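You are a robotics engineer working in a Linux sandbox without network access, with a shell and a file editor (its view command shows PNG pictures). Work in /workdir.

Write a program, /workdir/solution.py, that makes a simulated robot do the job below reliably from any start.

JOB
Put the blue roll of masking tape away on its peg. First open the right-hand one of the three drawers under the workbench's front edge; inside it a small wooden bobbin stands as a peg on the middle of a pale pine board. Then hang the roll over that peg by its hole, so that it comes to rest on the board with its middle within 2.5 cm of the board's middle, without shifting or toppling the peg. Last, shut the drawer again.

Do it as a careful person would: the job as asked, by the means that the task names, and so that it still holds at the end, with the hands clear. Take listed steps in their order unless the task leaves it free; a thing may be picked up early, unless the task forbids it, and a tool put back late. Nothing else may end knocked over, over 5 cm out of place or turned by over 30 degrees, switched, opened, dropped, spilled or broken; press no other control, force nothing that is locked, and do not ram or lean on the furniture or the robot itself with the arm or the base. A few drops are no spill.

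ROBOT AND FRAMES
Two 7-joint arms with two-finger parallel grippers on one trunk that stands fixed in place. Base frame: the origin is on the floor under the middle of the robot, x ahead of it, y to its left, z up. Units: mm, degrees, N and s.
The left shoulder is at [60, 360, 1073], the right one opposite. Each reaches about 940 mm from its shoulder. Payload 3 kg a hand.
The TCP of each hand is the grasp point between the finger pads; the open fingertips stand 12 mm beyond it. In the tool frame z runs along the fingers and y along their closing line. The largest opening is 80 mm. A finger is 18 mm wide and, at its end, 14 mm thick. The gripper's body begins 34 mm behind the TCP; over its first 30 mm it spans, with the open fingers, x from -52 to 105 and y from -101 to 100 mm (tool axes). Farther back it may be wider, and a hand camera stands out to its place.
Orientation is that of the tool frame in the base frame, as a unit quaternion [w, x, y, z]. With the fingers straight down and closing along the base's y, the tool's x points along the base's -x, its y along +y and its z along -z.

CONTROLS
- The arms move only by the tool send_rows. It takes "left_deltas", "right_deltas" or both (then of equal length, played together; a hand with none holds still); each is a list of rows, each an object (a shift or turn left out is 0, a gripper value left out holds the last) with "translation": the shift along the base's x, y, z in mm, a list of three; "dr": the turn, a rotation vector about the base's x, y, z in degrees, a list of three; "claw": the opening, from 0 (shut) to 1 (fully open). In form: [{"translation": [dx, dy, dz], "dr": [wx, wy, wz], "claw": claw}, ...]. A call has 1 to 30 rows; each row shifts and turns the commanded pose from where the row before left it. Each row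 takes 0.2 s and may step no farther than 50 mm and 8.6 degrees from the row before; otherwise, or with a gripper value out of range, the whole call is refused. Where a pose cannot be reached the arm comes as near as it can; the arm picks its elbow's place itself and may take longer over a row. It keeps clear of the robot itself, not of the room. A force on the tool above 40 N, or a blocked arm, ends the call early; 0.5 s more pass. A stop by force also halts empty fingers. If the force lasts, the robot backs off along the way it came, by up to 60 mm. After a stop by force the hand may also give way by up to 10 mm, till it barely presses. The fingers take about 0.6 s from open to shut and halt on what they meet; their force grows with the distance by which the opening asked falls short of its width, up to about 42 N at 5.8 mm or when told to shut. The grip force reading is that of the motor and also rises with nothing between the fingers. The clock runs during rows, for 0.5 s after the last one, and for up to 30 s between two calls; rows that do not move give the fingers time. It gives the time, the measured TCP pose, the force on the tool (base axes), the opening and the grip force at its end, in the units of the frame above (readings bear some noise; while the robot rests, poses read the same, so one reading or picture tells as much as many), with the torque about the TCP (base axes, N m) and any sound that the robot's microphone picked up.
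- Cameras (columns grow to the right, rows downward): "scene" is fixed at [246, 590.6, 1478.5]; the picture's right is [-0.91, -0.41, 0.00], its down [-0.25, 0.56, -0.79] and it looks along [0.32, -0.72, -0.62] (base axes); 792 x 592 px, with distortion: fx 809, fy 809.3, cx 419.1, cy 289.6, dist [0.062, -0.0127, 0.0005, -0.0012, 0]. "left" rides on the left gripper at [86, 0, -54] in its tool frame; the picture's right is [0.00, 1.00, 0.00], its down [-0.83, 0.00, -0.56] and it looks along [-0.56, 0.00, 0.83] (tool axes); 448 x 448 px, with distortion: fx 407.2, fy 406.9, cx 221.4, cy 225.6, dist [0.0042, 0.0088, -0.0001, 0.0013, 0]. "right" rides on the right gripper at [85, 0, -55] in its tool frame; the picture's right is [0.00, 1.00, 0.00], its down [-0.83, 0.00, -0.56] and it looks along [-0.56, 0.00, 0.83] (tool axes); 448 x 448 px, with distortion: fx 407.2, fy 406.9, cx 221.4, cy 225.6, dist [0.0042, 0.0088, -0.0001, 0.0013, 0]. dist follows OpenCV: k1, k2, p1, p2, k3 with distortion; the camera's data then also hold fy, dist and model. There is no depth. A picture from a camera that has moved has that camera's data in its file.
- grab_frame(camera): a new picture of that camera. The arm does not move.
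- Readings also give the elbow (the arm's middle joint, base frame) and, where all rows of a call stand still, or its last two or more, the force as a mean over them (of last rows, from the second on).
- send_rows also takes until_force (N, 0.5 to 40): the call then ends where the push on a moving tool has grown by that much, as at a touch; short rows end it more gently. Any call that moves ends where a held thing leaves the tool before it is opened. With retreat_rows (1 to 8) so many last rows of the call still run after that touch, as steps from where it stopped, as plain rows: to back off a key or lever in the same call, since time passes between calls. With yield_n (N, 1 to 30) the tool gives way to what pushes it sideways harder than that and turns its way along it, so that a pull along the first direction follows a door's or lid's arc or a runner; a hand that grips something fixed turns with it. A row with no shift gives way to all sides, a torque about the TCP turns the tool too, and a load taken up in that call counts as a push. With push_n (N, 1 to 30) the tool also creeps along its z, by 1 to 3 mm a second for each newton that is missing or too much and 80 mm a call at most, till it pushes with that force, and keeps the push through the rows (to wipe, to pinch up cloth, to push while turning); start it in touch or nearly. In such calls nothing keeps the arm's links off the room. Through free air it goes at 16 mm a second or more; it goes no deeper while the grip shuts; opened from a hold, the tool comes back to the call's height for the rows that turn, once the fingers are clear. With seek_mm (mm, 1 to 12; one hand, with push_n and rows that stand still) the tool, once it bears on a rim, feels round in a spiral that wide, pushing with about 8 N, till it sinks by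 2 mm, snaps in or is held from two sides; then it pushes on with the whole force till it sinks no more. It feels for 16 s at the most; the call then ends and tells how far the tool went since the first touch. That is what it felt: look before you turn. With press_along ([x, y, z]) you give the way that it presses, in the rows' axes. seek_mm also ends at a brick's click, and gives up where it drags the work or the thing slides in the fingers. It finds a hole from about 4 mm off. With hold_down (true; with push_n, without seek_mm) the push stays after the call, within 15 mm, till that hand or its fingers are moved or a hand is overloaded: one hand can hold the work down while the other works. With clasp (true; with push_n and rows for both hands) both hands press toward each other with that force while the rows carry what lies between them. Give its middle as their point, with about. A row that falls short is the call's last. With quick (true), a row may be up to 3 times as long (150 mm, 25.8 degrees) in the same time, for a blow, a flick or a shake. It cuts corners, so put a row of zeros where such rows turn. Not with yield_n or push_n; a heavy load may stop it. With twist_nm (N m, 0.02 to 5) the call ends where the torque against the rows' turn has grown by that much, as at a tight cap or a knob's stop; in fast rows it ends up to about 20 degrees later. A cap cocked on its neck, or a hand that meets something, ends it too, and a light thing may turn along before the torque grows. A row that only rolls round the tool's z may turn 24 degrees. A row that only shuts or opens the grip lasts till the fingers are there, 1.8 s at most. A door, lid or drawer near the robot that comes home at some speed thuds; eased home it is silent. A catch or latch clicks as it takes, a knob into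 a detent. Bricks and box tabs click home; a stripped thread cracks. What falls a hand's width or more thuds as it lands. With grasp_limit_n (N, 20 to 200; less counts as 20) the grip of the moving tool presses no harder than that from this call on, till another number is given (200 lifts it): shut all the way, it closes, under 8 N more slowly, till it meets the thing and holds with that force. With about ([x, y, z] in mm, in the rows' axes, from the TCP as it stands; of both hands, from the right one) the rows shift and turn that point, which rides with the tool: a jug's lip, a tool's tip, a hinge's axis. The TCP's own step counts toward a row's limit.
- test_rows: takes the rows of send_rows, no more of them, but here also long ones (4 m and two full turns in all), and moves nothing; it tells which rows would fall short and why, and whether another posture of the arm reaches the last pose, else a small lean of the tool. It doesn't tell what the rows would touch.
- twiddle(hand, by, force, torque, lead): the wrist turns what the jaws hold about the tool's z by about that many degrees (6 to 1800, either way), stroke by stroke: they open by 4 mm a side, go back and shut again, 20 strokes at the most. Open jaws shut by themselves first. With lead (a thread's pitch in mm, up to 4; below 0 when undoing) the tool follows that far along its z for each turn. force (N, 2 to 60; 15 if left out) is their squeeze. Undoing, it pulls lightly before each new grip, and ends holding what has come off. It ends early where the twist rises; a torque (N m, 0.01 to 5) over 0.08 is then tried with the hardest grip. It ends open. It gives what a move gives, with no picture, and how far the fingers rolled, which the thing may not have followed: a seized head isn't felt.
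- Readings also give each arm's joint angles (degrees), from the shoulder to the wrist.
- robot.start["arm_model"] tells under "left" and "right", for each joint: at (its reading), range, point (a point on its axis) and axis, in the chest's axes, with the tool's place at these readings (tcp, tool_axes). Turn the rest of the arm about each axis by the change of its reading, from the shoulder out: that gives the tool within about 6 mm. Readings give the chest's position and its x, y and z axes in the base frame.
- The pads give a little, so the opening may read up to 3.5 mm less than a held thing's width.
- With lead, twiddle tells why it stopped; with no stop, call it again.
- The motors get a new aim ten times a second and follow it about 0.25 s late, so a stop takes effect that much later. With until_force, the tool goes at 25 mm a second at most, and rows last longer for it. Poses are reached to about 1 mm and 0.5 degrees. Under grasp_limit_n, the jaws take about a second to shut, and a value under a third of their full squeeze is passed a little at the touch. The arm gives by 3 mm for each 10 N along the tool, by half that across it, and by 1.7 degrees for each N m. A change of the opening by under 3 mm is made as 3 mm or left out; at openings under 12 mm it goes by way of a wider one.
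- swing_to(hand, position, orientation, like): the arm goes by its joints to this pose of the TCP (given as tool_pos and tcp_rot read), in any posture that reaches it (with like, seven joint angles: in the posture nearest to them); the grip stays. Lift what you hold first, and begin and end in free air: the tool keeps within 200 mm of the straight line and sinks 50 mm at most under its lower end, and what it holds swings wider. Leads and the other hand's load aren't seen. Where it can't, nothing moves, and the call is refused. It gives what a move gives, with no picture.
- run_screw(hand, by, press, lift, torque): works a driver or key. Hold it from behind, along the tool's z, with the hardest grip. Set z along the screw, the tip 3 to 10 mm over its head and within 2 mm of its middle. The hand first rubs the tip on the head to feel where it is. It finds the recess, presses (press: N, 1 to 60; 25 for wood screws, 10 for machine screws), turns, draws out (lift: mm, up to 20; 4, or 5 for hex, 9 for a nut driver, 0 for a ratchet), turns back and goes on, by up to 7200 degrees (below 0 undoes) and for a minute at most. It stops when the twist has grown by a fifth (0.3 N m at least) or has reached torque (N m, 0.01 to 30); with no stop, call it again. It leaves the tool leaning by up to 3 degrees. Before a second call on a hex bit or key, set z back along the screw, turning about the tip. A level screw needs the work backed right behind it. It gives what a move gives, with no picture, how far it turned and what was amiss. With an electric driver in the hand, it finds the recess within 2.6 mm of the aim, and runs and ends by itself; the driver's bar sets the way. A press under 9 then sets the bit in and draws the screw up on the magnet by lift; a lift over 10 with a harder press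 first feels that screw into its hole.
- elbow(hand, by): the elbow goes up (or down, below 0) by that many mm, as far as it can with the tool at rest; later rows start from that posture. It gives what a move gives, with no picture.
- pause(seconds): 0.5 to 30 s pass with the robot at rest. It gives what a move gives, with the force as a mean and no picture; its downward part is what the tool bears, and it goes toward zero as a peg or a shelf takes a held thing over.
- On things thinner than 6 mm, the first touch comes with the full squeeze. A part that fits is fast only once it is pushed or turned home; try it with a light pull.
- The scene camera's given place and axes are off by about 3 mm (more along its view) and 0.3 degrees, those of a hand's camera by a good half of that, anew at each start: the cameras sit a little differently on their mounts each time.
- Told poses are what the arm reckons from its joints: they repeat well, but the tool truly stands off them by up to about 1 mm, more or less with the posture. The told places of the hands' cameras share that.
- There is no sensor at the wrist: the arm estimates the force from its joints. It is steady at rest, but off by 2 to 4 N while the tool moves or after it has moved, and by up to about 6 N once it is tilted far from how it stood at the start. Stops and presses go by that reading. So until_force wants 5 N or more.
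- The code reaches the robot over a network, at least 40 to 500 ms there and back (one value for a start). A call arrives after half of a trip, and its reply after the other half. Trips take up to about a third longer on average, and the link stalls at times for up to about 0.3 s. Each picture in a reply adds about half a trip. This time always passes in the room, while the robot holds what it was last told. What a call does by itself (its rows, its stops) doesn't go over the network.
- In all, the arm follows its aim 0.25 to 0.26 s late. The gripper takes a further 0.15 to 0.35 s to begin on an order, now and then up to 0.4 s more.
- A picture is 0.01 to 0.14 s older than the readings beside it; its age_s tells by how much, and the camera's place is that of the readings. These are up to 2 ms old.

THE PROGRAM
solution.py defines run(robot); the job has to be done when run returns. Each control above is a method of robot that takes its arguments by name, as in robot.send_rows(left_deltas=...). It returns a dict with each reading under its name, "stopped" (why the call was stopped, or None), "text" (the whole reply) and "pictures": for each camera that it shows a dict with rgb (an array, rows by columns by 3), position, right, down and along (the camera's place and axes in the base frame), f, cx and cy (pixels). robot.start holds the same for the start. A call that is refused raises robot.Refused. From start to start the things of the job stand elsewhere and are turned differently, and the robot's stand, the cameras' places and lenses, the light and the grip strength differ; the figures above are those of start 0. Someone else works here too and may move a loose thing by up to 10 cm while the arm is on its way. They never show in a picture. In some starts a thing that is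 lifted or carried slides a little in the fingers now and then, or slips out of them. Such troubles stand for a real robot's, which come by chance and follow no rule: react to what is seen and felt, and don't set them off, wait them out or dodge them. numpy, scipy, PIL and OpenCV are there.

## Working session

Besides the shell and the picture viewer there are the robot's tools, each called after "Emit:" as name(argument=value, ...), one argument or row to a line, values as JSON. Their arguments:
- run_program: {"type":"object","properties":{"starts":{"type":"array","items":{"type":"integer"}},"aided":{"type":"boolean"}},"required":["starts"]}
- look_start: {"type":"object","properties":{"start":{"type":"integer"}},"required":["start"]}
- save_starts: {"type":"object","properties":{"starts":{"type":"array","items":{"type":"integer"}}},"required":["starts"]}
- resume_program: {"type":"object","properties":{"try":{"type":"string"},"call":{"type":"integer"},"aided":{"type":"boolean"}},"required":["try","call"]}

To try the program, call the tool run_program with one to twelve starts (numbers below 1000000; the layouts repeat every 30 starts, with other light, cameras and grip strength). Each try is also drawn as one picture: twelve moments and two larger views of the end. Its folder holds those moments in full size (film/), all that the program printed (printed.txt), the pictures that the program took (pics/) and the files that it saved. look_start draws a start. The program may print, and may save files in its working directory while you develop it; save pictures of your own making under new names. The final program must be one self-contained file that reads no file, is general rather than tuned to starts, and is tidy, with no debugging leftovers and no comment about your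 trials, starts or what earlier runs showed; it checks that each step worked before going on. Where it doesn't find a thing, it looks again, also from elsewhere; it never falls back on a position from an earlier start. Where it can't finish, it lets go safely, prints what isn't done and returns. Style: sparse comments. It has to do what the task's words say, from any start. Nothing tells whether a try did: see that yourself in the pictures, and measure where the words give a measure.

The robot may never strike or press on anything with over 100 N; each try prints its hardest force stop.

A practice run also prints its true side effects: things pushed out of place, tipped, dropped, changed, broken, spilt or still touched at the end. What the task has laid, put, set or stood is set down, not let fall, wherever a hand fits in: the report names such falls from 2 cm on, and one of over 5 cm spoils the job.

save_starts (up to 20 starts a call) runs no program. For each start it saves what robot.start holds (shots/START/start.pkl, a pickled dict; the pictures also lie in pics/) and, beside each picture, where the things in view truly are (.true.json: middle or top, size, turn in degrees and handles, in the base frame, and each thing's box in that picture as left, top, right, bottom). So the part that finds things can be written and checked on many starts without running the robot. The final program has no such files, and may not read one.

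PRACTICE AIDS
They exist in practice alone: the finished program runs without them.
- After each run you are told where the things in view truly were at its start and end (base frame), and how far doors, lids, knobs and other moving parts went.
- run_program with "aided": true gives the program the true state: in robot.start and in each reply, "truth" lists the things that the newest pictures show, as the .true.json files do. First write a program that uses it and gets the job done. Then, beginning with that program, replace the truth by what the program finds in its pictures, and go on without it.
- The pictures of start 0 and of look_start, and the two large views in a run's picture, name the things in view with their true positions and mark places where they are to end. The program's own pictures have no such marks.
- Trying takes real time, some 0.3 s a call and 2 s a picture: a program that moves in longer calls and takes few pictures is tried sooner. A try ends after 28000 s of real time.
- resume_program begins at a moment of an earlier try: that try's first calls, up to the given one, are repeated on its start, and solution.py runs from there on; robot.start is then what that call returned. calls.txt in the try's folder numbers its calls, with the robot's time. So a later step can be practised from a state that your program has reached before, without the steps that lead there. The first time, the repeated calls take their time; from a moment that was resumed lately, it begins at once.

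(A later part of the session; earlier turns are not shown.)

```bash
cd /workdir && ls && cat mk.sh && wc -l parts/* && cat parts/a_head.py parts/b_see.py
```

```text
base_exp.py
cal.py
cal2.py
exp1.py
geo.py
kin.py
mk.sh
montage.py
ov.py
parts
pics
runs
shots
showlog.py
sol.py
solution.py
start0
summ.py
t1.py
t2.py
t3.py
t4.py
t5.py
tplan.py
v
vt.py
#!/bin/sh
cd /workdir; cat parts/a_head.py parts/b_see.py parts/c_arm.py parts/d_job.py > sol.py
if [ "$1" = dev ]; then cat sol.py parts/z_dev.py > solution.py; else cp sol.py solution.py; fi
  107 parts/a_head.py
  291 parts/b_see.py
  166 parts/c_arm.py
  475 parts/d_job.py
  243 parts/d_job0.py
   46 parts/z_dev.py
 1328 total
"""Opens the right-hand bench drawer, hangs the blue roll on the peg in it and shuts the drawer.

Lengths are mm and angles degrees. The bench frame has its origin in the middle of the shut
drawer's handle bar, x into the bench, y to the left and z up; the drawer frame slides with the bar.
"""
from functools import partial
from itertools import chain, product

import cv2
import numpy as np
from scipy.optimize import minimize
from scipy.spatial.transform import Rotation

X, Y, Z = np.eye(3)
DOWN = np.diag([-1.0, 1.0, -1.0])

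# Sizes of the furniture and the things, in the bench and drawer frames.
TOP_Z, TOP_UNDER_Z, END_Y = 136.0, 76.0, -401.0
FACE_X, FACE_Y, FACE_LOW_Z, FACE_TOP_Z = 36.0, 241.5, -54.0, 70.0
INNER_X, INNER_Y, BACK_X, WALL_Z, FLOOR_Z = 58.0, 228.0, 450.0, 58.0, -46.0
POST_Y, BAR_R = 56.0, 5.0
BOARD_Z, BOARD_HALF, BLOCKS_Z = -21.0, (95.0, 65.0), -11.0
PEG_R, PEG_H = 15.0, 36.0
ROLL_R, CORE_R, HOLE_R, ROLL_H = 56.0, 41.0, 38.0, 25.0
WIDE_OPEN, HALF_OPEN = 355.0, 176.0
HIGH_Z = TOP_Z + 190

# In the base frame: the robot's stand, the left hand when parked, and the heights between which the top is looked for.
STAND = ([-220, -510, 0], [160, 510, 740])
PARKED_HAND = ([290, 400, 1115], [450, 600, 1450])
TOP_HEIGHTS = 800.0, 920.0


class Trouble(Exception):
    """A step did not work."""


# Geometry

def turn(axis, degrees):
    x, y, z = axis
    cross = np.array([[0, -z, y], [z, 0, -x], [-y, x, 0]])
    a = np.radians(degrees)
    return np.eye(3) + np.sin(a) * cross + (1 - np.cos(a)) * cross @ cross


def rotvec(matrix):
    return Rotation.from_matrix(matrix).as_rotvec(degrees=True)


def rotmat(vector):
    return Rotation.from_rotvec(vector, degrees=True).as_matrix()


def norm(v):
    return np.linalg.norm(v, axis=-1)


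def gap_to_box(points, radii, low, high):
    out = np.maximum(np.array(low) - points, points - np.array(high))
    return (norm(np.maximum(out, 0)) + np.minimum(out.max(axis=1), 0) - radii).min()


class Pose:
    def __init__(self, p, R=np.eye(3)):
        self.p, self.R = np.array(p, float), R

    def __call__(self, points):
        return np.asarray(points) @ self.R.T + self.p

    def __matmul__(self, other):
        return Pose(self(other.p), self.R @ other.R)

    def inverse(self):
        return Pose(-self.p @ self.R, self.R.T)

    def local(self, points):
        return (np.asarray(points) - self.p) @ self.R

    def shifted(self, by):
        return Pose(self.p + by, self.R)

    def at_height(self, z):
        return Pose([self.p[0], self.p[1], z], self.R)

    def way_to(self, other):
        return other.p - self.p, rotvec(other.R @ self.R.T)

    def near(self, other, mm, degrees):
        shift, spin = self.way_to(other)
        return norm(shift) < mm and norm(spin) < degrees

    @property
    def yaw(self):
        return np.degrees(np.arctan2(-self.R[0, 1], self.R[1, 1]))

    @property
    def tilt(self):
        return np.degrees(np.arccos(np.clip(self.R[2, 2], -1, 1)))


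def level(x, y, z, yaw):
    return Pose([x, y, z], turn(Z, yaw))


def fingers_down(x, y, z, yaw=0.0, lean=0.0):
    return Pose([x, y, z], turn(Z, yaw) @ turn(Y, -lean) @ DOWN)


# Pictures

class View:
    def __init__(self, picture, tool=None, width=0.0):
        self.eye = Pose(picture["position"], np.array([picture[k] for k in ("right", "down", "along")], float).T)
        self.focus = np.array([picture["f"], picture.get("fy", picture["f"])])
        self.middle = np.array([picture["cx"], picture["cy"]])
        self.dist = np.array(picture.get("dist", np.zeros(5)), float)
        self.tones = np.log(cv2.GaussianBlur(np.asarray(picture["rgb"], np.float32), (0, 0), 0.7) + 10)
        self.slopes = {}
        self.free = np.ones(self.tones.shape[:2], np.uint8)
        if tool is not None:
            for side in (-1, 1):
                finger = product((-12, 12), (side * (width / 2 - 3), side * (width / 2 + 30)), (-35, 15))
                self.paint(self.free, tool(list(finger)), 0)
        red, green, blue = np.moveaxis(self.tones, -1, 0)
        self.blue = self.free * (blue - red > 0.25) * (blue - green > 0.12)

    def project(self, points):
        local = self.eye.local(points)
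        depth = np.maximum(local[..., 2], 1.0)
        x, y = local[..., 0] / depth, local[..., 1] / depth
        k1, k2, p1, p2, k3 = self.dist
        r2 = x * x + y * y
        bend = r2 * (k1 + r2 * (k2 + r2 * k3))
        warp = np.stack([x * bend + 2 * p1 * x * y + p2 * (r2 + 2 * x * x),
                         y * bend + 2 * p2 * x * y + p1 * (r2 + 2 * y * y)], -1)
        return (np.stack([x, y], -1) + warp * (r2 < 1)[..., None]) * self.focus + self.middle

    def at_height(self, pixels, z):
        lens = np.array([[self.focus[0], 0, self.middle[0]], [0, self.focus[1], self.middle[1]], [0, 0, 1]])
        flat = cv2.undistortPoints(np.array(pixels, float).reshape(-1, 1, 2), lens, self.dist)[:, 0]
        rays = np.c_[flat, np.ones(len(flat))] @ self.eye.R.T
        return self.eye.p + rays * ((z - self.eye.p[2]) / rays[:, 2:])

    def paint(self, canvas, points, value):
        pixels = np.clip(self.project(points), -4000, 4000)
        cv2.fillConvexPoly(canvas, cv2.convexHull(np.round(pixels * 8).astype(np.int32)), value, shift=3)

    def shows(self, pixels):
        size = np.array(self.free.shape[::-1])
        at = np.clip(pixels, 0, size - 1).astype(int)
        return (pixels > 3).all(-1) & (pixels < size - 4).all(-1) & (self.free[at[..., 1], at[..., 0]] > 0)

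    def trace(self, edges, pose, solids=(), shifts=np.zeros(3)):
        """Pixels, normals and weights of a model's edges; what the solids hide has no weight."""
        points = pose(edges[:, :3] + shifts[..., None, :])
        along = edges[:, 3:6] @ pose.R.T
        across = np.cross(along, points - self.eye.p)
        points = points + across / norm(across)[..., None] * edges[:, 6:]
        pixels = self.project(points)
        stride = self.project(points + along / 10) - pixels
        length = norm(stride) + 1e-9
        seen = self.shows(pixels)
        for low, high in solids:
            local = pose.local(points)
            sight = pose.local(self.eye.p) - local + 1e-9
            a, b = (np.add(low, 1) - local) / sight, (np.add(high, -1) - local) / sight
            seen &= np.maximum(np.minimum(a, b).max(-1), 0) > np.maximum(a, b).min(-1)
        return pixels, stride[..., ::-1] * [1, -1] / length[..., None], seen * np.minimum(2.5 * length, 1)

    def contrast(self, pixels, normals, blur):
        """How steeply the colour changes across, and not along, edges at these pixels."""
        if blur not in self.slopes:
            red, green, blue = np.moveaxis(cv2.GaussianBlur(self.tones, (0, 0), blur), -1, 0)
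            layers = np.dstack([(red + green + blue) / 3, red - blue]) * np.hypot(blur, 1.2)
            self.slopes[blur] = np.dstack(np.gradient(layers, axis=(1, 0))).astype(np.float32)
        slopes = cv2.remap(self.slopes[blur], np.clip(pixels, -9, 9999).astype(np.float32), None, cv2.INTER_LINEAR)
        du, dv, nu, nv = slopes[..., :2], slopes[..., 2:], normals[..., :1], normals[..., 1:]
        return np.maximum(norm(du * nu + dv * nv) - 1.5 * norm(du * nv - dv * nu), 0)


# Edge models: each row holds a point, the step to the next, and an offset sideways to the line of sight.

def line(a, b, spacing=10.0, offset=0.0):
    n = int(norm(np.subtract(b, a)) / spacing) + 1
    return np.c_[np.linspace(a, b, n), np.tile(np.subtract(b, a) / n, (n, 1)), np.full(n, offset)]


def rod(a, b):
    return np.r_[line(a, b, 4, BAR_R), line(a, b, 4, -BAR_R)]


def circle(radius, z, n=48):
    a = np.linspace(0, 2 * np.pi, n, endpoint=False)
    spokes = np.c_[np.cos(a), np.sin(a), 0 * a]
    return np.c_[radius * spokes + z * Z, np.cross(Z, spokes) * 2 * np.pi * radius / n, 0 * a]


def rectangle(x, y):
    corners = [[x, y, 0], [x, -y, 0], [-x, -y, 0], [-x, y, 0], [x, y, 0]]
    return np.vstack([line(a, b, 6) for a, b in zip(corners, corners[1:])])


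TOP = ([0, END_Y, TOP_UNDER_Z], [900, 4000, TOP_Z])
FACE = ([FACE_X, -FACE_Y, FACE_LOW_Z], [FACE_X + 14, FACE_Y, FACE_TOP_Z])
HANDLE = np.vstack([rod([1, -42, 0], [1, 42, 0])] + [rod([13, y, 0], [FACE_X - 3, y, 0]) for y in (-POST_Y, POST_Y)])
RIGHT_END = np.vstack([line([0, END_Y, TOP_Z], end, 6) for end in ([300, END_Y, TOP_Z], [0, END_Y, TOP_UNDER_Z])]
                      + [line([40, y, FACE_TOP_Z], [40, y, -600]) for y in (-350, -263)])
FRONT = np.vstack([line([0, END_Y, z], [0, 1000, z]) for z in (TOP_Z, TOP_UNDER_Z)]
                  + [line([FACE_X, -FACE_Y, FACE_LOW_Z], [FACE_X, 740, FACE_LOW_Z])]
                  + [line([FACE_X, y, FACE_LOW_Z], [FACE_X, y, FACE_TOP_Z], 6) for y in (-FACE_Y, FACE_Y, 262)])
BENCH = np.r_[HANDLE, RIGHT_END, FRONT]
RIM = np.vstack([line([x, -INNER_Y, z], [x, INNER_Y, z]) for x, z in ((FACE_X, FACE_TOP_Z), (INNER_X, WALL_Z))]
                + [line([INNER_X, side * y, WALL_Z], [BACK_X, side * y, WALL_Z])
                   for side in (-1, 1) for y in (INNER_Y, INNER_Y + 8)])
DRAWER = np.r_[HANDLE, RIM]
BOARD = rectangle(*BOARD_HALF)
PEG = np.r_[circle(PEG_R, PEG_H), circle(PEG_R, 0)[10:39]]
DRUM = np.r_[circle(ROLL_R, ROLL_H / 2), circle(ROLL_R, -ROLL_H / 2)][:, :3]
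CORE = circle(CORE_R, ROLL_H / 2)[:, :3]


def grid(xs, ys):
    return np.array(list(product(xs, ys, [0.0])))


def scan(views, edges, pose, shifts, blur, solids=()):
    """The score of the best of these shifts, and the pose shifted by it."""
    scores = 0
    for view in views:
        pixels, normals, weights = view.trace(edges, pose, solids, shifts)
        contrast = view.contrast(pixels, normals, blur)
        scores = scores + (weights * (contrast / (contrast + 0.05) - 0.2)).sum(-1)
    return scores.max(), pose @ Pose(shifts[scores.argmax()])


def nearest_edges(view, edges, pose, solids, reach):
    steps = np.arange(-reach, reach + 0.1, 0.25)[:, None]
    pixels, normals, weights = view.trace(edges, pose, solids)
    contrast = view.contrast(pixels + steps[..., None] * normals, normals, 1.0)
    peaks = contrast * (contrast > np.roll(contrast, 1, 0)) * (contrast >= np.roll(contrast, -1, 0))
    peaks[[0, -1]] = 0
    quality = peaks / (peaks + 0.02)
    best = (quality * np.exp(-0.5 * (steps / reach) ** 2)).argmax(0)
    return pixels + steps[best] * normals, normals, weights, quality[best, range(len(best))]


def snap(views, edges, pose, loose, reaches, solids=()):
    """Fits pose to the nearest edges; its x, y, z and yaw may give by about loose.

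    Also gives, for each edge sample, how much of it was in view and how much was matched.
    """
    def misses(change):
        pixels = np.array([view.trace(edges, pose @ level(*change))[0] for view in views])
        return ((pixels - targets) * normals).sum(-1)

    best, stiffness = np.zeros(4), np.diag(np.power(loose, -2.0))
    for reach in reaches:
        found = [nearest_edges(view, edges, pose @ level(*best), solids, reach) for view in views]
        targets, normals, weights, quality = map(np.array, zip(*found))
        for _ in range(3):
            miss = misses(best)
            slope = np.stack([misses(best + step / 10) - miss for step in np.eye(4)], -1).reshape(-1, 4) * 10
            pull = slope.T * (weights * quality ** 2 / (1 + (3 * miss / reach) ** 2)).ravel() / 10
            best = best - np.linalg.solve(pull @ slope + stiffness, pull @ miss.ravel() + stiffness @ best)
    matched = weights * (quality > 0.4) * (np.abs(misses(best)) < 2.5)
    return pose @ level(*best), weights.sum(0), matched.sum(0)


def convincing(seen, matched, least):
    return matched.sum() > max(least, 0.55 * seen.sum())


def long_lines(view):
    grey = np.clip((cv2.GaussianBlur(view.tones, (0, 0), 1.2) - 2.3) * 78, 0, 255).astype(np.uint8)
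    outline = cv2.Canny(grey, 12, 30, L2gradient=True) * view.free
    for _ in range(6):
        lines = cv2.HoughLines(outline, 1.5, np.pi / 720, 70)
        if lines is None:
            return
        rho, theta = lines.reshape(-1, 2)[0]
        pixels = np.argwhere(outline)[:, ::-1]
        pixels = pixels[np.abs(pixels @ [np.cos(theta), np.sin(theta)] - rho) < 2.5]
        outline[pixels[:, 1], pixels[:, 0]] = 0
        yield pixels.mean(0) + np.outer([-50, 50], np.linalg.eigh(np.cov(pixels.T))[1][:, 1])


def fit_bench(views, guess):
    """A score and the bench frame near guess; no frame unless the handle and the right end both show."""
    pose, seen, matched = snap(views, BENCH, guess, (30, 30, 30, 5), (10, 6, 4, 4), [TOP])
    parts = np.s_[:len(HANDLE)], np.s_[len(HANDLE):-len(FRONT)]
    sure = all(convincing(seen[part], matched[part], 25) for part in parts)
    return (matched - 0.35 * seen).sum(), pose if sure else None


def find_bench(views):
    """Tries each long line as the top's front edge and slides the bench along it."""
    fronts = []
    for view in views:
        for ends in long_lines(view):
            low, high = (view.at_height(ends, z) - TOP_Z * Z for z in TOP_HEIGHTS)
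            dx, dy, _ = low[1] - low[0]
            frame = level(0, 0, 0, np.degrees(np.arctan(-dx / (dy + 1e-9))))
            shifts = np.linspace(frame.local(low[0]), frame.local(high[0]), 40)
            shifts[:, 1] = frame.local(view.eye.p)[1] - 250
            fronts.append(scan(views, FRONT, frame, shifts, 2.0))
    fits = [(0, None)]
    for _, pose in sorted(fronts, key=lambda front: -front[0])[:5]:
        pose = pose @ Pose(Y * (pose.local(np.zeros(3))[1] - 1000))
        fits.append(fit_bench(views, scan(views, BENCH, pose, grid([0], range(0, 2000, 4)), 2.5, [TOP])[1]))
    return max(fits, key=lambda fit: fit[0])[1]


def find_opening(view, bench):
    def solids(opening):
        return [FACE, np.add(TOP, X * opening)]

    sideways = grid([0], (-4, 0, 4))
    opening = max(range(-10, 370, 2),
                  key=lambda o: scan([view], DRAWER, bench @ Pose(-X * o), sideways, 1.5, solids(o))[0])
    pose, seen, matched = snap([view], DRAWER, bench @ Pose(-X * opening), (10, 5, 2, 0.5), (5, 3, 3), solids(opening))
    if convincing(seen, matched, 40) and convincing(seen[:len(HANDLE)], matched[:len(HANDLE)], 30):
        return -bench.local(pose.p)[0]
    return None


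def find_board(view, drawer):
    """The middle of the board's top."""
    places = grid(range(140, 400, 3), range(-165, 166, 3))
    _, pose = scan([view], np.r_[BOARD, PEG[::3]], drawer @ Pose(Z * BOARD_Z), places, 2.5)
    pose, seen, matched = snap([view], BOARD, pose, (10, 10, 3, 5), (8, 4, 4))
    return pose if convincing(seen, matched, 50) else None


def find_peg(view, board):
    """The middle of the upright peg's foot."""
    _, pose = scan([view], PEG, board, grid(range(-30, 31), range(-30, 31)), 1.5)
    pose, seen, matched = snap([view], PEG, pose, (5, 5, 0.1, 0.1), (3, 3))
    return pose if convincing(seen, matched, 15) else None


def overlap(view, roll):
    """How well a roll at this pose accounts for the blue round it, from 0 to 1."""
    shape = np.zeros_like(view.free)
    view.paint(shape, roll(DRUM), 1)
    if roll.local(view.eye.p)[2] > ROLL_H / 2:
        view.paint(shape, roll(CORE), 0)
    shape &= view.free
    x, y, w, h = cv2.boundingRect(shape)
    near = np.s_[max(y - h // 2, 0):y + h + h // 2, max(x - w // 2, 0):x + w + w // 2]
    return np.count_nonzero(shape & view.blue) / (np.count_nonzero((shape | view.blue)[near]) + 60)


def fit_roll(view, guess, loose):
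    """The overlap and the roll's pose near guess; x, y, z and the two tilts may give by about loose."""
    spread = np.diag(loose)[np.nonzero(loose)]

    def posed(v):
        change = v @ spread
        return guess @ Pose(change[:3], turn(Y, change[4]) @ turn(X, change[3]))

    def cost(v):
        return 0.002 * v @ v - overlap(view, posed(v))

    best = np.zeros(len(spread))
    for size in (1.0, -0.5, 0.3, -0.15):
        options = {"initial_simplex": np.r_[[best], best + size * np.eye(len(best))], "xatol": 0.01, "fatol": 2e-4}
        best = minimize(cost, best, method="Nelder-Mead", options=options).x
    return overlap(view, posed(best)), posed(best)


def find_roll(view, bench):
    """The roll's middle, with z along its axis."""
    _, _, stats, middles = cv2.connectedComponentsWithStats(view.blue)
    areas = stats[1:, cv2.CC_STAT_AREA]
    heights = bench.p[2] + ROLL_H / 2 + np.array([TOP_Z, BLOCKS_Z, BOARD_Z, FLOOR_Z])
    fits = [(0.75, None)]
    for blob in np.argsort(-areas)[:min(3, np.count_nonzero(areas > 500))]:
        for z in heights:
            _, flat = fit_roll(view, Pose(view.at_height(middles[blob + 1], z)[0], bench.R), (30, 30, 0, 0, 0))
            match, roll = fit_roll(view, flat, (20, 20, 20, 15, 15))
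            if gap_to_box(bench.local([roll.p]), 0, [-320, END_Y, FLOOR_Z - 15], [600, 800, TOP_Z + 80]) < 0:
                fits.append((match, roll))
    roll = max(fits, key=lambda fit: fit[0])[1]
    if roll and roll.tilt < 5:
        z = heights[np.abs(heights - roll.p[2]).argmin()]
        if abs(z - roll.p[2]) < 5 + norm(roll.p - view.eye.p) / 60:
            return Pose(roll.p, bench.R).at_height(z)
    return roll


def find_held_roll(view, guess):
    fits = [(0.8, None)]
    for tilt in (0, -30, 30, -60, 60):
        fits.append(fit_roll(view, guess @ Pose([0, 0, 0], turn(Y, tilt)), (6, 4, 6, 3, 15)))
        if fits[-1][0] > 0.93:
            break
    return max(fits, key=lambda fit: fit[0])[1]
```

```bash
cd /workdir && cat parts/c_arm.py parts/z_dev.py
```

```text
# Arms

# The gripper's body, the box at its back, the camera and the wrist as spheres in the tool frame.
HAND_BALLS = np.array([[0, y, -55, 21] for y in (-83, -55, -28, 0, 28, 55, 83)]
                      + [[0, y, z, 29] for y in (-77, -38, 0, 38, 77) for z in (-72, -90)]
                      + [[-50, y, z, 3] for y in (-13, 13) for z in range(-48, -82, -4)]
                      + [[x, y, z, 3] for x, z in ((92, -52), (106, -69)) for y in (-12, 12)]
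                      + [[90, 0, -72, 18], [0, -60, -120, 35], [0, 60, -120, 35]]
                      + [[0, 0, z, 48] for z in (-120, -150, -180, -210, -245)], float)


def hand_balls(tool):
    return np.c_[tool(HAND_BALLS[:, :3]), HAND_BALLS[:, 3]]


class Arm:
    def __init__(self, robot, name, readings):
        self.robot, self.name, self.readings = robot, name, readings
        self.side = 1 if name == "left" else -1
        model = robot.start["arm_model"][name]
        chest = np.array(robot.start["chest position"])
        self.zero = np.array(model["at"])
        self.low, self.high = np.array(model["range"]).T
        self.points = np.array(model["point"]) + chest
        self.axes = np.array(model["axis"]) / norm(model["axis"])[:, None]
        self.tool = Pose(model["tcp"] + chest, rotmat(rotvec(np.array(model["tool_axes"]).T)))

    def reading(self, what):
        return np.array(self.readings[f"{self.name}_{what}"], float)

    @property
    def pose(self):
        return Pose(self.reading("tool_pos"), Rotation.from_quat(np.roll(self.reading("tcp_rot"), -1)).as_matrix())

    @property
    def joints(self):
        return self.reading("joint angles")

    @property
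    def force(self):
        return self.reading("contact_force")

    @property
    def width(self):
        return float(self.reading("grip_width"))

    def forward(self, q):
        R, t = np.eye(3), np.zeros(3)
        points, axes = [], []
        for point, axis, angle in zip(self.points, self.axes, q - self.zero):
            points.append(R @ point + t)
            axes.append(R @ axis)
            R = R @ turn(axis, angle)
            t = points[-1] - R @ point
        return Pose(t, R) @ self.tool, np.array(points), np.array(axes)

    def solve(self, goal, q, rounds=40):
        """The joint angles near q that put the tool at goal, or None."""
        for _ in range(rounds):
            tool, points, axes = self.forward(q)
            shift, spin = tool.way_to(goal)
            miss = np.r_[shift / 300, np.radians(spin)]
            if np.abs(miss).max() < 2e-3:
                return q
            J = np.r_[np.cross(axes, tool.p - points).T / 300, axes.T]
            step = np.degrees(J.T @ np.linalg.solve(J @ J.T + 1e-3 * np.eye(6), miss))
            q = np.clip(q + step * min(1, 25 / np.abs(step).max()), self.low, self.high)
        return None

    def postures(self, goal):
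        """Some elbow-up postures that reach goal."""
        wrist = goal([0, 0, -207]) - self.points[0]
        if norm(wrist) > 806:
            return []
        bearing = -self.side * np.degrees(np.arctan2(wrist[1], wrist[0]))
        found = []
        for swivel in (0, -25, 25):
            q = np.array([bearing - swivel, 20, swivel, 110, 0, 50, 0])
            for joint in (4, 5, 4, 5, 6):
                tool, _, axes = self.forward(q)
                column = 0 if joint == 6 else 2
                have, want = np.cross(axes[joint], [tool.R[:, column], goal.R[:, column]])
                q[joint] += np.degrees(np.arctan2(np.cross(have, want) @ axes[joint], have @ want))
            middle = (self.low + self.high) / 2
            q = self.solve(goal, np.clip((q - middle + 180) % 360 - 180 + middle, self.low, self.high))
            if q is not None:
                found.append(q)
        return found

    def follow(self, q, poses):
        """The postures passed on straight moves from q through poses, or None."""
        passed = [q]
        for goal in poses:
            start = self.forward(q)[0]
            shift, spin = start.way_to(goal)
            n = int(max(norm(shift) / 50, norm(spin) / 12)) + 1
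            for part in np.arange(1, n + 1) / n:
                q = self.solve(Pose(start.p + part * shift, rotmat(part * spin) @ start.R), q, 12)
                if q is None or np.abs(q - passed[-1]).max() > 40:
                    return None
                passed.append(q)
        return passed[1:]

    def balls(self, q):
        tool, points, axes = self.forward(q)
        elbow, wrist = points[3], points[5]
        links = [elbow, wrist, wrist - 75 * self.side * axes[5], (elbow + 2 * wrist) / 3, (2 * elbow + wrist) / 3]
        return np.r_[hand_balls(tool), np.c_[links, [95, 58, 56, 65, 75]]]

    def slack(self, postures):
        """Degrees left to the nearest joint limit, or to the stretched elbow."""
        q = np.array(postures)
        return min((q - self.low).min(), (self.high - q).min(), q[:, 3].min() - 28)

    def call(self, control, **arguments):
        try:
            reply = getattr(self.robot, control)(**arguments)
        except self.robot.Refused as refusal:
            raise Trouble(f"the {self.name} arm refused a move ({refusal})") from refusal
        self.readings.update(reply)
        return reply["stopped"]

    def play(self, rows, **options):
        for i in range(0, len(rows), 30):
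            stopped = self.call("send_rows", **{f"{self.name}_deltas": rows[i:i + 30]}, **options)
            if stopped:
                return stopped
        return None

    def try_move(self, *poses, step=35.0, **options):
        """Goes straight through poses; returns why it was stopped, if it was."""
        rows, start = [], self.pose
        for goal in poses:
            shift, spin = start.way_to(goal)
            n = int(max(norm(shift) / step, norm(spin) / 7)) + 1
            rows += [{"translation": (shift / n).tolist(), "dr": (spin / n).tolist()}] * n
            start = goal
        return self.play(rows, **options)

    def move(self, *poses, **options):
        stopped = self.try_move(*poses, **options)
        if not stopped and norm(self.pose.p - poses[-1].p) > 8:
            stopped = "fell short"
        if stopped:
            raise Trouble(f"the {self.name} arm did not get through ({stopped})")

    def swing(self, q):
        goal = self.forward(q)[0]
        quaternion = np.roll(Rotation.from_matrix(goal.R).as_quat(), 1)
        stopped = self.call("swing_to", hand=self.name, position=goal.p.tolist(),
                            orientation=quaternion.tolist(), like=q.tolist())
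        if stopped:
            raise Trouble(f"the {self.name} arm did not get through ({stopped})")

    def jaws(self, *widths):
        self.play([{"claw": float(np.clip(w / 80, 0, 1))} for w in widths])



    def ease(self):
        """Gives way to the force on the tool, so that it does not spring off when it lets go."""
        tool = self.pose
        self.try_move(tool @ Pose(self.force @ tool.R * [0.15, 0.15, 0.3]))

    def look(self):
        return View(self.robot.grab_frame(camera=self.name)["pictures"][self.name], self.pose, self.width)


_run = run
def run(robot):
    import pickle, sys, time
    np.set_printoptions(precision=1, suppress=True, linewidth=200)
    out = open('moves.txt', 'w'); log = []; T = {t['name']: t for t in robot.start.get('truth') or []}; R = dict(robot.start)
    def stack():
        f, names = sys._getframe(2), []
        while f and f.f_code.co_name != 'run':
            names.append(f.f_code.co_name); f = f.f_back
        return [n for n in names if n not in ('play', 'try_move', 'move', 'look', 'look_from', 'look_around', '<genexpr>', 'swing')]
    call = Arm.call
    def logged(self, control, **a):
        s = call(self, control, **a); R.update(self.readings)
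        print(self.readings['clock'], self.name, '<'.join(stack()[:2]), self.pose.p, 'F', self.force, 'w', self.width, 'q', self.joints.round(), s or '', *[l for l in self.readings['text'].split('\n') if not l.startswith(('left', 'right', 'chest', 'clock'))], file=out)
        return s
    Arm.call = logged
    class Proxy:
        def __getattr__(self, k): return getattr(robot, k)
        def grab_frame(self, camera):
            r = robot.grab_frame(camera=camera)
            T.update({t['name']: t for t in r.get('truth') or []})
            log.append((stack()[0], camera, r['pictures'][camera], dict(T), {k: v for k, v in R.items() if k not in ('pictures', 'truth')}))
            print('   picture', len(log) - 1, log[-1][0], camera, 'tape', T.get('masking tape', {}).get('centre'), T.get('masking tape', {}).get('tilt'), 'drawer', T.get('right bench drawer', {}).get('now'), 'peg', T.get('beech bobbin', {}).get('centre'), file=out)
            return r
    def show(x):
        if isinstance(x, Pose): return '%s yaw %.1f tilt %.1f' % (x.p, x.yaw, x.tilt)
        if isinstance(x, tuple): return ' '.join(map(show, x))
        if isinstance(x, Arm): return x.name
        if isinstance(x, list): return show(x[-1])
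        return str(x)[:60]
    def wrap(f):
        def g(*a, **k):
            t = time.process_time(); r = 'FAILED'
            try:
                r = f(*a, **k); return r
            finally: print('  ', f.__name__, show(r), '(%.1f s)' % (time.process_time() - t), file=out)
        return g
    for n in ('find_bench', 'find_opening', 'find_board', 'find_peg', 'find_roll', 'find_held_roll'): globals()[n] = wrap(globals()[n])
    for n in ('plan_pick', 'plan_carry', 'check_hold'): setattr(Job, n, wrap(getattr(Job, n)))
    try:
        _run(Proxy())
    finally:
        out.close()
        pickle.dump(log, open('log.pkl', 'wb'))
```

```bash
cd /workdir && cat parts/d_job.py
```

```text
# The job

def comfort(slack, gap):
    return min(slack, 25) + 15 * np.log(np.clip(gap, 1, 20))


class Job:
    def __init__(self, robot):
        self.robot = robot
        readings = dict(robot.start)
        self.arms = [Arm(robot, name, readings) for name in ("left", "right")]
        self.bench = self.board = self.peg = None
        self.opening = 0.0
        self.no_room = []

    def drawer(self, opening=None):
        return self.bench @ Pose(-X * (self.opening if opening is None else opening))

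    def high(self, pose):
        return pose.at_height(self.bench.p[2] + HIGH_Z)

    # Planning and getting about

    def clearance(self, balls, opening):
        points, radii = balls[:, :3], balls[:, 3]
        on_bench = self.bench.local(points)
        in_drawer = on_bench + X * opening
        boxes = [(points, *STAND),
                 (np.abs(points), [0, 280, 0], [140, 440, 1150]),
                 (on_bench, *TOP),
                 (on_bench, [300, END_Y, TOP_Z], [900, 1400, TOP_Z + 42]),
                 (in_drawer, [FACE_X, -FACE_Y, FACE_LOW_Z], [INNER_X, FACE_Y, FACE_TOP_Z]),
                 (in_drawer, [FACE_X, INNER_Y, FACE_LOW_Z], [BACK_X, FACE_Y, WALL_Z]),
                 (in_drawer, [FACE_X, -FACE_Y, FACE_LOW_Z], [BACK_X, -INNER_Y, WALL_Z]),
                 (in_drawer, [FACE_X, -INNER_Y, FACE_LOW_Z], [BACK_X, INNER_Y, BOARD_Z]),
                 (in_drawer, [FACE_X, -18, FACE_LOW_Z], [BACK_X, INNER_Y, BLOCKS_Z])]
        if self.peg:
            boxes.append((self.peg.local(points), [-PEG_R, -PEG_R, 0], [PEG_R, PEG_R, PEG_H]))
        return min(gap_to_box(local, radii, low, high) for local, low, high in boxes)

    def choose(self, ways, arms=None, opening=None, from_here=False):
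        """Of ways given as (cost, key, tool poses), the one an arm follows best: arm, first posture, key."""
        opening = self.opening if opening is None else opening
        least_slack, least_gap = (1, 3) if from_here else (4, 7)
        ranked = []
        for cost, key, poses in ways:
            gap = self.clearance(np.vstack([hand_balls(pose) for pose in poses]), opening)
            if gap > least_gap:
                ranked.append((comfort(np.inf, gap) - cost, cost, key, poses))
        best, good_enough = None, 0.0
        for (hope, cost, key, poses), arm in product(sorted(ranked, key=lambda way: -way[0]), arms or self.arms):
            good_enough += 0.25 if best else 0
            if best and best[0] + good_enough > hope + 0.5:
                break
            for q in [arm.joints] if from_here else arm.postures(poses[0]):
                passed = arm.follow(q, poses)
                if passed is None:
                    continue
                balls = np.vstack([arm.balls(posture) for posture in passed])
                to_other = gap_to_box(balls[:, :3] * [1, -arm.side, 1], balls[:, 3], *PARKED_HAND)
                slack, gap = arm.slack(passed), min(self.clearance(balls, opening), to_other)
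                score = comfort(slack, gap) - cost - (abs(q[2]) + np.abs(q - arm.joints).max()) / 60
                if slack > least_slack and gap > least_gap and (not best or score > best[0]):
                    best = score, arm, q, key
        if not best:
            raise Trouble("no arm reaches there")
        return best[1:]

    def park(self, arm):
        goal = fingers_down(400, arm.side * 500, 1130)
        if not arm.pose.near(goal, 20, 10):
            arm.swing(arm.postures(goal)[0])

    def begin(self, arm, q):
        self.park(self.arms[arm is self.arms[0]])
        if np.abs(q - arm.joints).max() > 2:
            try:
                arm.swing(q)
            except Trouble:
                self.park(arm)
                arm.swing(q)

    def withdraw(self, arm, lift=0.0):
        """Comes out from under the top and goes up."""
        x, _, z = self.bench.local(arm.pose.p)
        if z < HIGH_Z - 10:
            up = arm.pose.shifted(Z * lift)
            out = up.shifted(-self.bench.R @ X * (max(0, x + 75) if z < TOP_Z else 0))
            if lift:
                arm.move(up, step=8)
            arm.move(out, self.high(out), step=30)

    def look_from(self, poses, arms=None):
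        arm, q, pose = self.choose([(i, pose, [self.high(pose), pose]) for i, pose in enumerate(poses)], arms)
        self.begin(arm, q)
        arm.move(pose)
        view = arm.look()
        self.withdraw(arm)
        return view

    def look_around(self, places):
        for poses in places:
            try:
                yield self.look_from(poses)
            except Trouble:
                continue

    # Finding things

    def locate_bench(self):
        views = []
        for x, y, inward in ((400, 210, 15), (350, 280, -20), (350, 230, 45), (520, 330, 0)):
            for arm in self.arms:
                arm.try_move(arm.pose.at_height(1180), fingers_down(x, arm.side * y, 1180, -arm.side * inward))
            views = views[-2:] + [arm.look() for arm in self.arms]
            self.bench = find_bench(views)
            if self.bench:
                front = self.look_from([self.bench @ level(0, 0, 0, yaw) @ fingers_down(-160, 0, 190, lean=lean)
                                        for lean in (26, 14) for yaw in (0, -25, 25)])
                self.bench = fit_bench(views + [front], self.bench)[1]
                if self.bench:
                    return
        raise Trouble("the right-hand drawer was not found")

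    def check_opening(self):
        """Looks down on the drawer's front; where it is not as reckoned, a second look has to agree."""
        def over_front():
            for x, y in ((35, 150), (20, 100), (45, 200), (0, 150)):
                x = min(x - self.opening, -120)
                yield [self.bench @ fingers_down(x, -side * y, HIGH_Z, 90 * side) for side in (1, -1)]

        reckoned, last = self.opening, np.inf
        for view in self.look_around(over_front()):
            seen = find_opening(view, self.bench)
            if seen is not None:
                self.opening = reckoned if abs(seen - reckoned) < 10 else max(seen, 0.0)
                if self.opening == reckoned or abs(seen - last) < 8:
                    return
                last = seen
        raise Trouble("the drawer's front was not seen")

    def over_peg(self):
        x, y, _ = self.bench.local(self.peg.p)
        return [self.bench @ fingers_down(min(x - 75 - 3 * lean, -95), y, 190, yaw, lean)
                for lean in (0, 12) for yaw in (0, -15, 15)]

    def see_peg(self, view):
        board = find_board(view, self.drawer())
        peg = board and find_peg(view, board)
        if peg:
            self.board, self.peg = board, peg
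        return bool(peg)

    def over_drawer(self):
        for x, y, z in ((155, 0, HIGH_Z), (190, -90, 240), (190, 90, 240), (90, 0, HIGH_Z)):
            yield [self.drawer() @ fingers_down(x, y, z, yaw) for yaw in (0, -15, 15)]

    def locate_peg(self):
        if not any(map(self.see_peg, self.look_around(self.over_drawer()))):
            raise Trouble("no upright peg was found in the drawer")

    def locate_roll(self):
        over_top = ([self.bench @ fingers_down(-80, y, HIGH_Z + 60, yaw, 10) for yaw in (0, -20, 20)]
                    for y in (0, -220, 220, 440))
        places = (poses for pair in zip(over_top, self.over_drawer()) for poses in pair)
        scene = View(self.robot.grab_frame(camera="scene")["pictures"]["scene"])
        for view in chain([scene], self.look_around(places)):
            roll = find_roll(view, self.bench)
            if roll:
                return roll
        raise Trouble("the roll was not found")

    # The drawer: by its handle while that is far enough from the robot, else by its front wall

    def on_handle(self, opening, skew, flip):
        along = turn(Z, skew) @ X
        pitch = turn(Y, np.clip(6 + 0.4 * opening, 6, 34))
        return self.drawer(opening) @ Pose([0, 0, 0], pitch @ np.c_[np.cross(flip * Z, along), flip * Z, along])

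    def to_handle(self, *style):
        grip = self.on_handle(self.opening, *style)
        if self.opening < 70:
            near = [self.on_handle(self.opening + gap, *style) for gap in (70, 25)]
        else:
            near = [grip @ Pose(-Z * 30)]
        return [self.high(near[0])] + near + [grip]

    def on_wall(self, opening, y, yaw):
        return self.drawer(opening) @ fingers_down((FACE_X + INNER_X) / 2, y, FACE_TOP_Z - 17, yaw)

    def drag(self, arm, grip, goal, step=10.0, **options):
        """Slides the gripped drawer toward goal, giving way sideways; returns why it was stopped."""
        origin, width = self.opening + self.bench.local(arm.pose.p)[0], arm.width
        for opening in np.linspace(self.opening, goal, int(abs(goal - self.opening) / 65) + 2)[1:]:
            shift = 0.12 * (arm.force @ self.bench.R) * [0, 1, 1] + X * (self.opening - opening)
            stopped = arm.try_move(Pose(arm.pose.p + self.bench.R @ shift, grip(opening).R), step=step, **options)
            self.opening = origin - self.bench.local(arm.pose.p)[0]
            if arm.width < width / 2:
                raise Trouble("the drawer slipped from the fingers")
            if stopped:
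                return stopped
        return None

    def ease_home(self, arm, grip):
        for _ in range(4):
            before = self.opening
            stopped = self.drag(arm, grip, -12, step=1.5, until_force=8)
            push = -arm.force @ self.bench.R[:, 0]
            if stopped and self.opening < 6 and (before - self.opening < 1 or push > 28):
                self.opening = 0.0
                return
        raise Trouble("the drawer did not come home")

    def slide_by_handle(self, goal):
        ways = [(abs(style[0]) / 5, style,
                 self.to_handle(*style) + [self.on_handle(o, *style) for o in np.linspace(self.opening, goal, 4)])
                for style in ((0, 1), (0, -1), (-20, 1), (20, -1), (-35, 1), (35, -1))]
        arm, q, style = self.choose(ways, opening=min(goal, self.opening))
        grip = partial(self.on_handle, skew=style[0], flip=style[1])
        self.begin(arm, q)
        arm.jaws(40)
        try:
            up, *down = self.to_handle(*style)
            arm.move(up.shifted(-Z * 120))
            arm.move(*down, step=5, until_force=15)
            arm.jaws(18, 0)
            if abs(arm.width - 2 * BAR_R) > 4:
                raise Trouble("the fingers missed the handle")
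            if goal:
                self.bench = self.bench.at_height(arm.pose.p[2])
            if self.drag(arm, grip, max(goal, 10)):
                raise Trouble("the drawer sticks")
            if not goal:
                self.ease_home(arm, grip)
        finally:
            arm.ease()
            arm.jaws(40)
            up, *near, _ = self.to_handle(*style)
            arm.try_move(*near[::-1], step=15)
            arm.move(up)

    def slide_by_wall(self, goal):
        ways = []
        for y, yaw in product((0, -100, 100), (90, -90)):
            grip = partial(self.on_wall, y=y, yaw=yaw)
            first, last = grip(self.opening), grip(goal)
            ways.append((abs(y) / 50, grip, [self.high(first), first, last, self.high(last)]))
        arm, q, grip = self.choose(ways, opening=min(goal, self.opening))
        self.begin(arm, q)
        arm.jaws(60)
        try:
            arm.move(grip(self.opening).shifted(Z * 40))
            arm.move(grip(self.opening), step=5, until_force=10)
            arm.jaws(38, 33, 28, 0)
            if not 10 < arm.width < 27:
                raise Trouble("the fingers missed the drawer's front")
            if self.drag(arm, grip, min(goal, WIDE_OPEN - 10)):
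                raise Trouble("the drawer sticks")
            if goal > WIDE_OPEN - 10:
                self.drag(arm, grip, goal, step=1.5, until_force=10)
        finally:
            arm.ease()
            arm.jaws(60)
            arm.move(self.high(arm.pose))

    def slide_to(self, goal):
        reason = "the drawer did not stay where it was put"
        for _ in range(3):
            try:
                if goal:
                    if self.opening < HALF_OPEN - 20:
                        self.slide_by_handle(HALF_OPEN)
                    self.slide_by_wall(goal)
                else:
                    if self.opening > HALF_OPEN + 10:
                        self.slide_by_wall(HALF_OPEN)
                    self.slide_by_handle(0)
            except Trouble as trouble:
                reason = trouble
                print(f"Looking at the drawer again: {trouble}.")
            self.check_opening()
            if abs(self.opening - goal) < (12 if goal else 1):
                return
        raise Trouble(reason)

    def open_drawer(self):
        self.locate_bench()
        corners = [[x, side * y, 0] for x, y in ((-BAR_R, POST_Y), (FACE_X, FACE_Y)) for side in (-1, 1)]
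        goal = WIDE_OPEN
        while goal > HALF_OPEN and gap_to_box(self.drawer(goal)(corners), 0, *STAND) < 12:
            goal -= 2
        self.slide_to(goal)

    def shut_drawer(self):
        self.board = self.peg = None
        self.slide_to(0)

    # The roll: held by its wall on the side that faces the drawer's middle

    @property
    def grip_side(self):
        return 1 if self.bench.local(self.peg.p)[1] < 0 else -1

    def on_peg(self):
        """Ends for the roll as (cost, pose); each leaves room for the inner finger beside the peg."""
        x, y, z = self.bench.local(self.peg.p)
        aside = Pose([0, self.grip_side * 9, ROLL_H / 2])
        return [(abs(yaw) / 6 + short, self.bench @ level(x - short, y, z, yaw) @ aside)
                for yaw, short in ((0, 0), (10, 0), (-10, 0), (21, 0), (-21, 0), (21, 5), (-21, 5))]

    def on_top(self):
        return [(abs(yaw) / 8 + abs(y) / 50, self.bench @ level(85, y, TOP_Z + ROLL_H / 2, yaw))
                for y in (0, -120, 120) for yaw in (0, -45, 45)]

    def route(self, start, end):
        """The roll's poses on a low way from start to end, passing the top's edge well off the peg."""
        a, b = self.bench.local(start.p), self.bench.local(end.p)
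        first, last = (ROLL_H / 2 + (TOP_Z + 20 if p[2] > TOP_Z else BOARD_Z + PEG_H + 14) for p in (a, b))
        places = [[b[0], b[1], last], b]
        if first != last:
            x = min(a[0], b[0], -ROLL_R - 20)
            y = self.bench.local(self.peg.p)[1] + self.grip_side * 120
            places = [[x, y, first], [x, y, last]] + places
        lifted = start.at_height(self.bench.p[2] + first + min(start.tilt, 15))
        return [lifted] + [Pose(self.bench(place), end.R) for place in places]

    def plan_pick(self, roll, ends, spins, leans):
        ways = []
        for spin, lean in product(spins, leans):
            hold = fingers_down(0, self.grip_side * (ROLL_R + HOLE_R) / 2, ROLL_H / 2 - 3, lean=lean).inverse()
            start = roll @ level(0, 0, 0, spin)
            grip = start @ hold.inverse()
            if any(norm(grip([-27 * Y, 27 * Y]) - spot).min() < 34 for spot in self.no_room + [self.peg(25 * Z)]):
                continue
            near = grip @ Pose(-Z * 100)
            for cost, end in ends:
                cost += abs(lean - 12) / 4 + norm(start.way_to(end)[1]) / 15
                carried = [pose @ hold.inverse() for pose in self.route(start, end)]
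                ways.append((cost, (spin, hold), [self.high(near), near, grip] + carried))
        return self.choose(ways)

    def pick(self, arm, roll, spin, hold):
        """Closes in on the roll, looking again until it lies still, and grips it."""
        planned, gaps = roll, [100, 36]
        grip = level(0, 0, 0, spin) @ hold.inverse()
        arm.jaws(42)
        for _ in range(6):
            arm.move(roll @ grip @ Pose(-Z * gaps[0]), step=25)
            before, roll = roll, find_roll(arm.look(), self.bench)
            if not roll or not roll.near(planned, 35, 12):
                raise Trouble("the roll is no longer where it was")
            if roll.near(before, 3, 6):
                gaps.pop(0)
            if not gaps:
                break
        else:
            raise Trouble("the roll does not lie still")
        goal = roll @ grip
        arm.try_move(goal, step=5, until_force=8)
        if not arm.pose.near(goal, 5, 5):
            self.no_room.append(goal(27 * self.grip_side * Y))
            raise Trouble("the fingers met something on the way to the roll")
        arm.jaws(28, 0)

    def check_hold(self, arm, hold):
        """The roll's pose in the tool frame, as the hand's camera sees it."""
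        roll = arm.width > 10 and find_held_roll(arm.look(), arm.pose @ hold)
        if not roll:
            raise Trouble("the roll is not in the fingers")
        return arm.pose.inverse() @ roll

    def plan_carry(self, arm, hold, ends):
        ways = []
        for cost, end in ends:
            poses = [pose @ hold.inverse() for pose in self.route(arm.pose @ hold, end)]
            ways.append((cost, poses, poses))
        return self.choose(ways, [arm], from_here=True)[2]

    def touch_down(self, arm, end):
        arm.try_move(end.shifted(Z * 9), step=4, until_force=7)
        for force in (5, 8):
            stopped = arm.try_move(end.shifted(-Z * 10), step=1, until_force=force)
            if arm.width < 10:
                raise Trouble("the roll is not in the fingers")
            if not stopped or arm.pose.p[2] < end.p[2] + 6:
                return True
        return False

    def carry(self, arm, hold, ends):
        """Sets the roll down at one of ends, planning anew when it has slid in the fingers."""
        way = []
        for _ in range(16):
            seen = self.check_hold(arm, hold)
            if not way or not seen.near(hold, 4, 4):
                hold = seen
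                way = self.plan_carry(arm, hold, ends)
                while len(way) > 1 and arm.pose.near(way[0], 2, 2):
                    way.pop(0)
            if len(way) > 1:
                arm.move(way.pop(0), step=18)
            elif self.touch_down(arm, way.pop()):
                return
            else:
                break
        raise Trouble("the roll could not be set down")

    def move_roll(self, roll):
        """Takes the roll to the peg or, where no grip allows that, to a handier place on the top."""
        try:
            arm, q, (spin, hold) = self.plan_pick(roll, self.on_peg(), range(-90, 91, 15), (0, 12, 22, 28, 33))
            self.see_peg(self.look_from(self.over_peg(), [arm]))
            ends = self.on_peg()
        except Trouble:
            ends = self.on_top()
            arm, q, (spin, hold) = self.plan_pick(roll, ends, range(-165, 181, 30), (0, 15, 30))
        self.begin(arm, q)
        try:
            self.pick(arm, roll, spin, hold)
            try:
                self.carry(arm, hold, ends)
            except Trouble:
                self.put_back(arm, hold)
                raise
        finally:
            if arm.width < 26:
                arm.jaws(27)
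            self.withdraw(arm, lift=np.clip(BOARD_Z + 70 - self.bench.local(arm.pose.p)[2], 5, 75))
        return arm

    def put_back(self, arm, hold):
        """Lays a roll that is still held on the top or, failing that, on what is right below it."""
        try:
            self.carry(arm, hold, self.on_top())
        except Trouble:
            if arm.width > 10:
                arm.try_move(arm.pose.at_height(self.bench.p[2] + FLOOR_Z), step=4, until_force=6)

    def hangs(self, roll):
        x, y, z = self.board.local(roll.p)
        over_peg = norm(self.peg.local(roll.p)[:2]) < HOLE_R
        return over_peg and np.hypot(x, y) < 24 and abs(z - ROLL_H / 2) < 13 and roll.tilt < 6

    def hang_roll(self):
        self.locate_peg()
        roll, reason = None, "the roll did not come to rest round the peg"
        for _ in range(10):
            roll = roll or self.locate_roll()
            try:
                arm = self.move_roll(roll)
                view = self.look_from(self.over_peg(), [arm])
            except Trouble as trouble:
                reason = trouble
                print(f"Looking for the roll again: {trouble}.")
                view = self.look_from(self.over_peg())
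            roll = find_roll(view, self.bench)
            if roll and self.hangs(roll):
                return
            self.see_peg(view)
        raise Trouble(reason)


def run(robot):
    job = Job(robot)
    steps = [("open the drawer", job.open_drawer),
             ("hang the roll on the peg", job.hang_roll),
             ("shut the drawer", job.shut_drawer)]
    for done, (_, step) in enumerate(steps):
        try:
            step()
        except Trouble as trouble:
            print(f"Stopped: {trouble}. Not done: {', '.join(name for name, _ in steps[done:])}.")
            return
    print("The roll hangs on its peg and the drawer is shut.")
```

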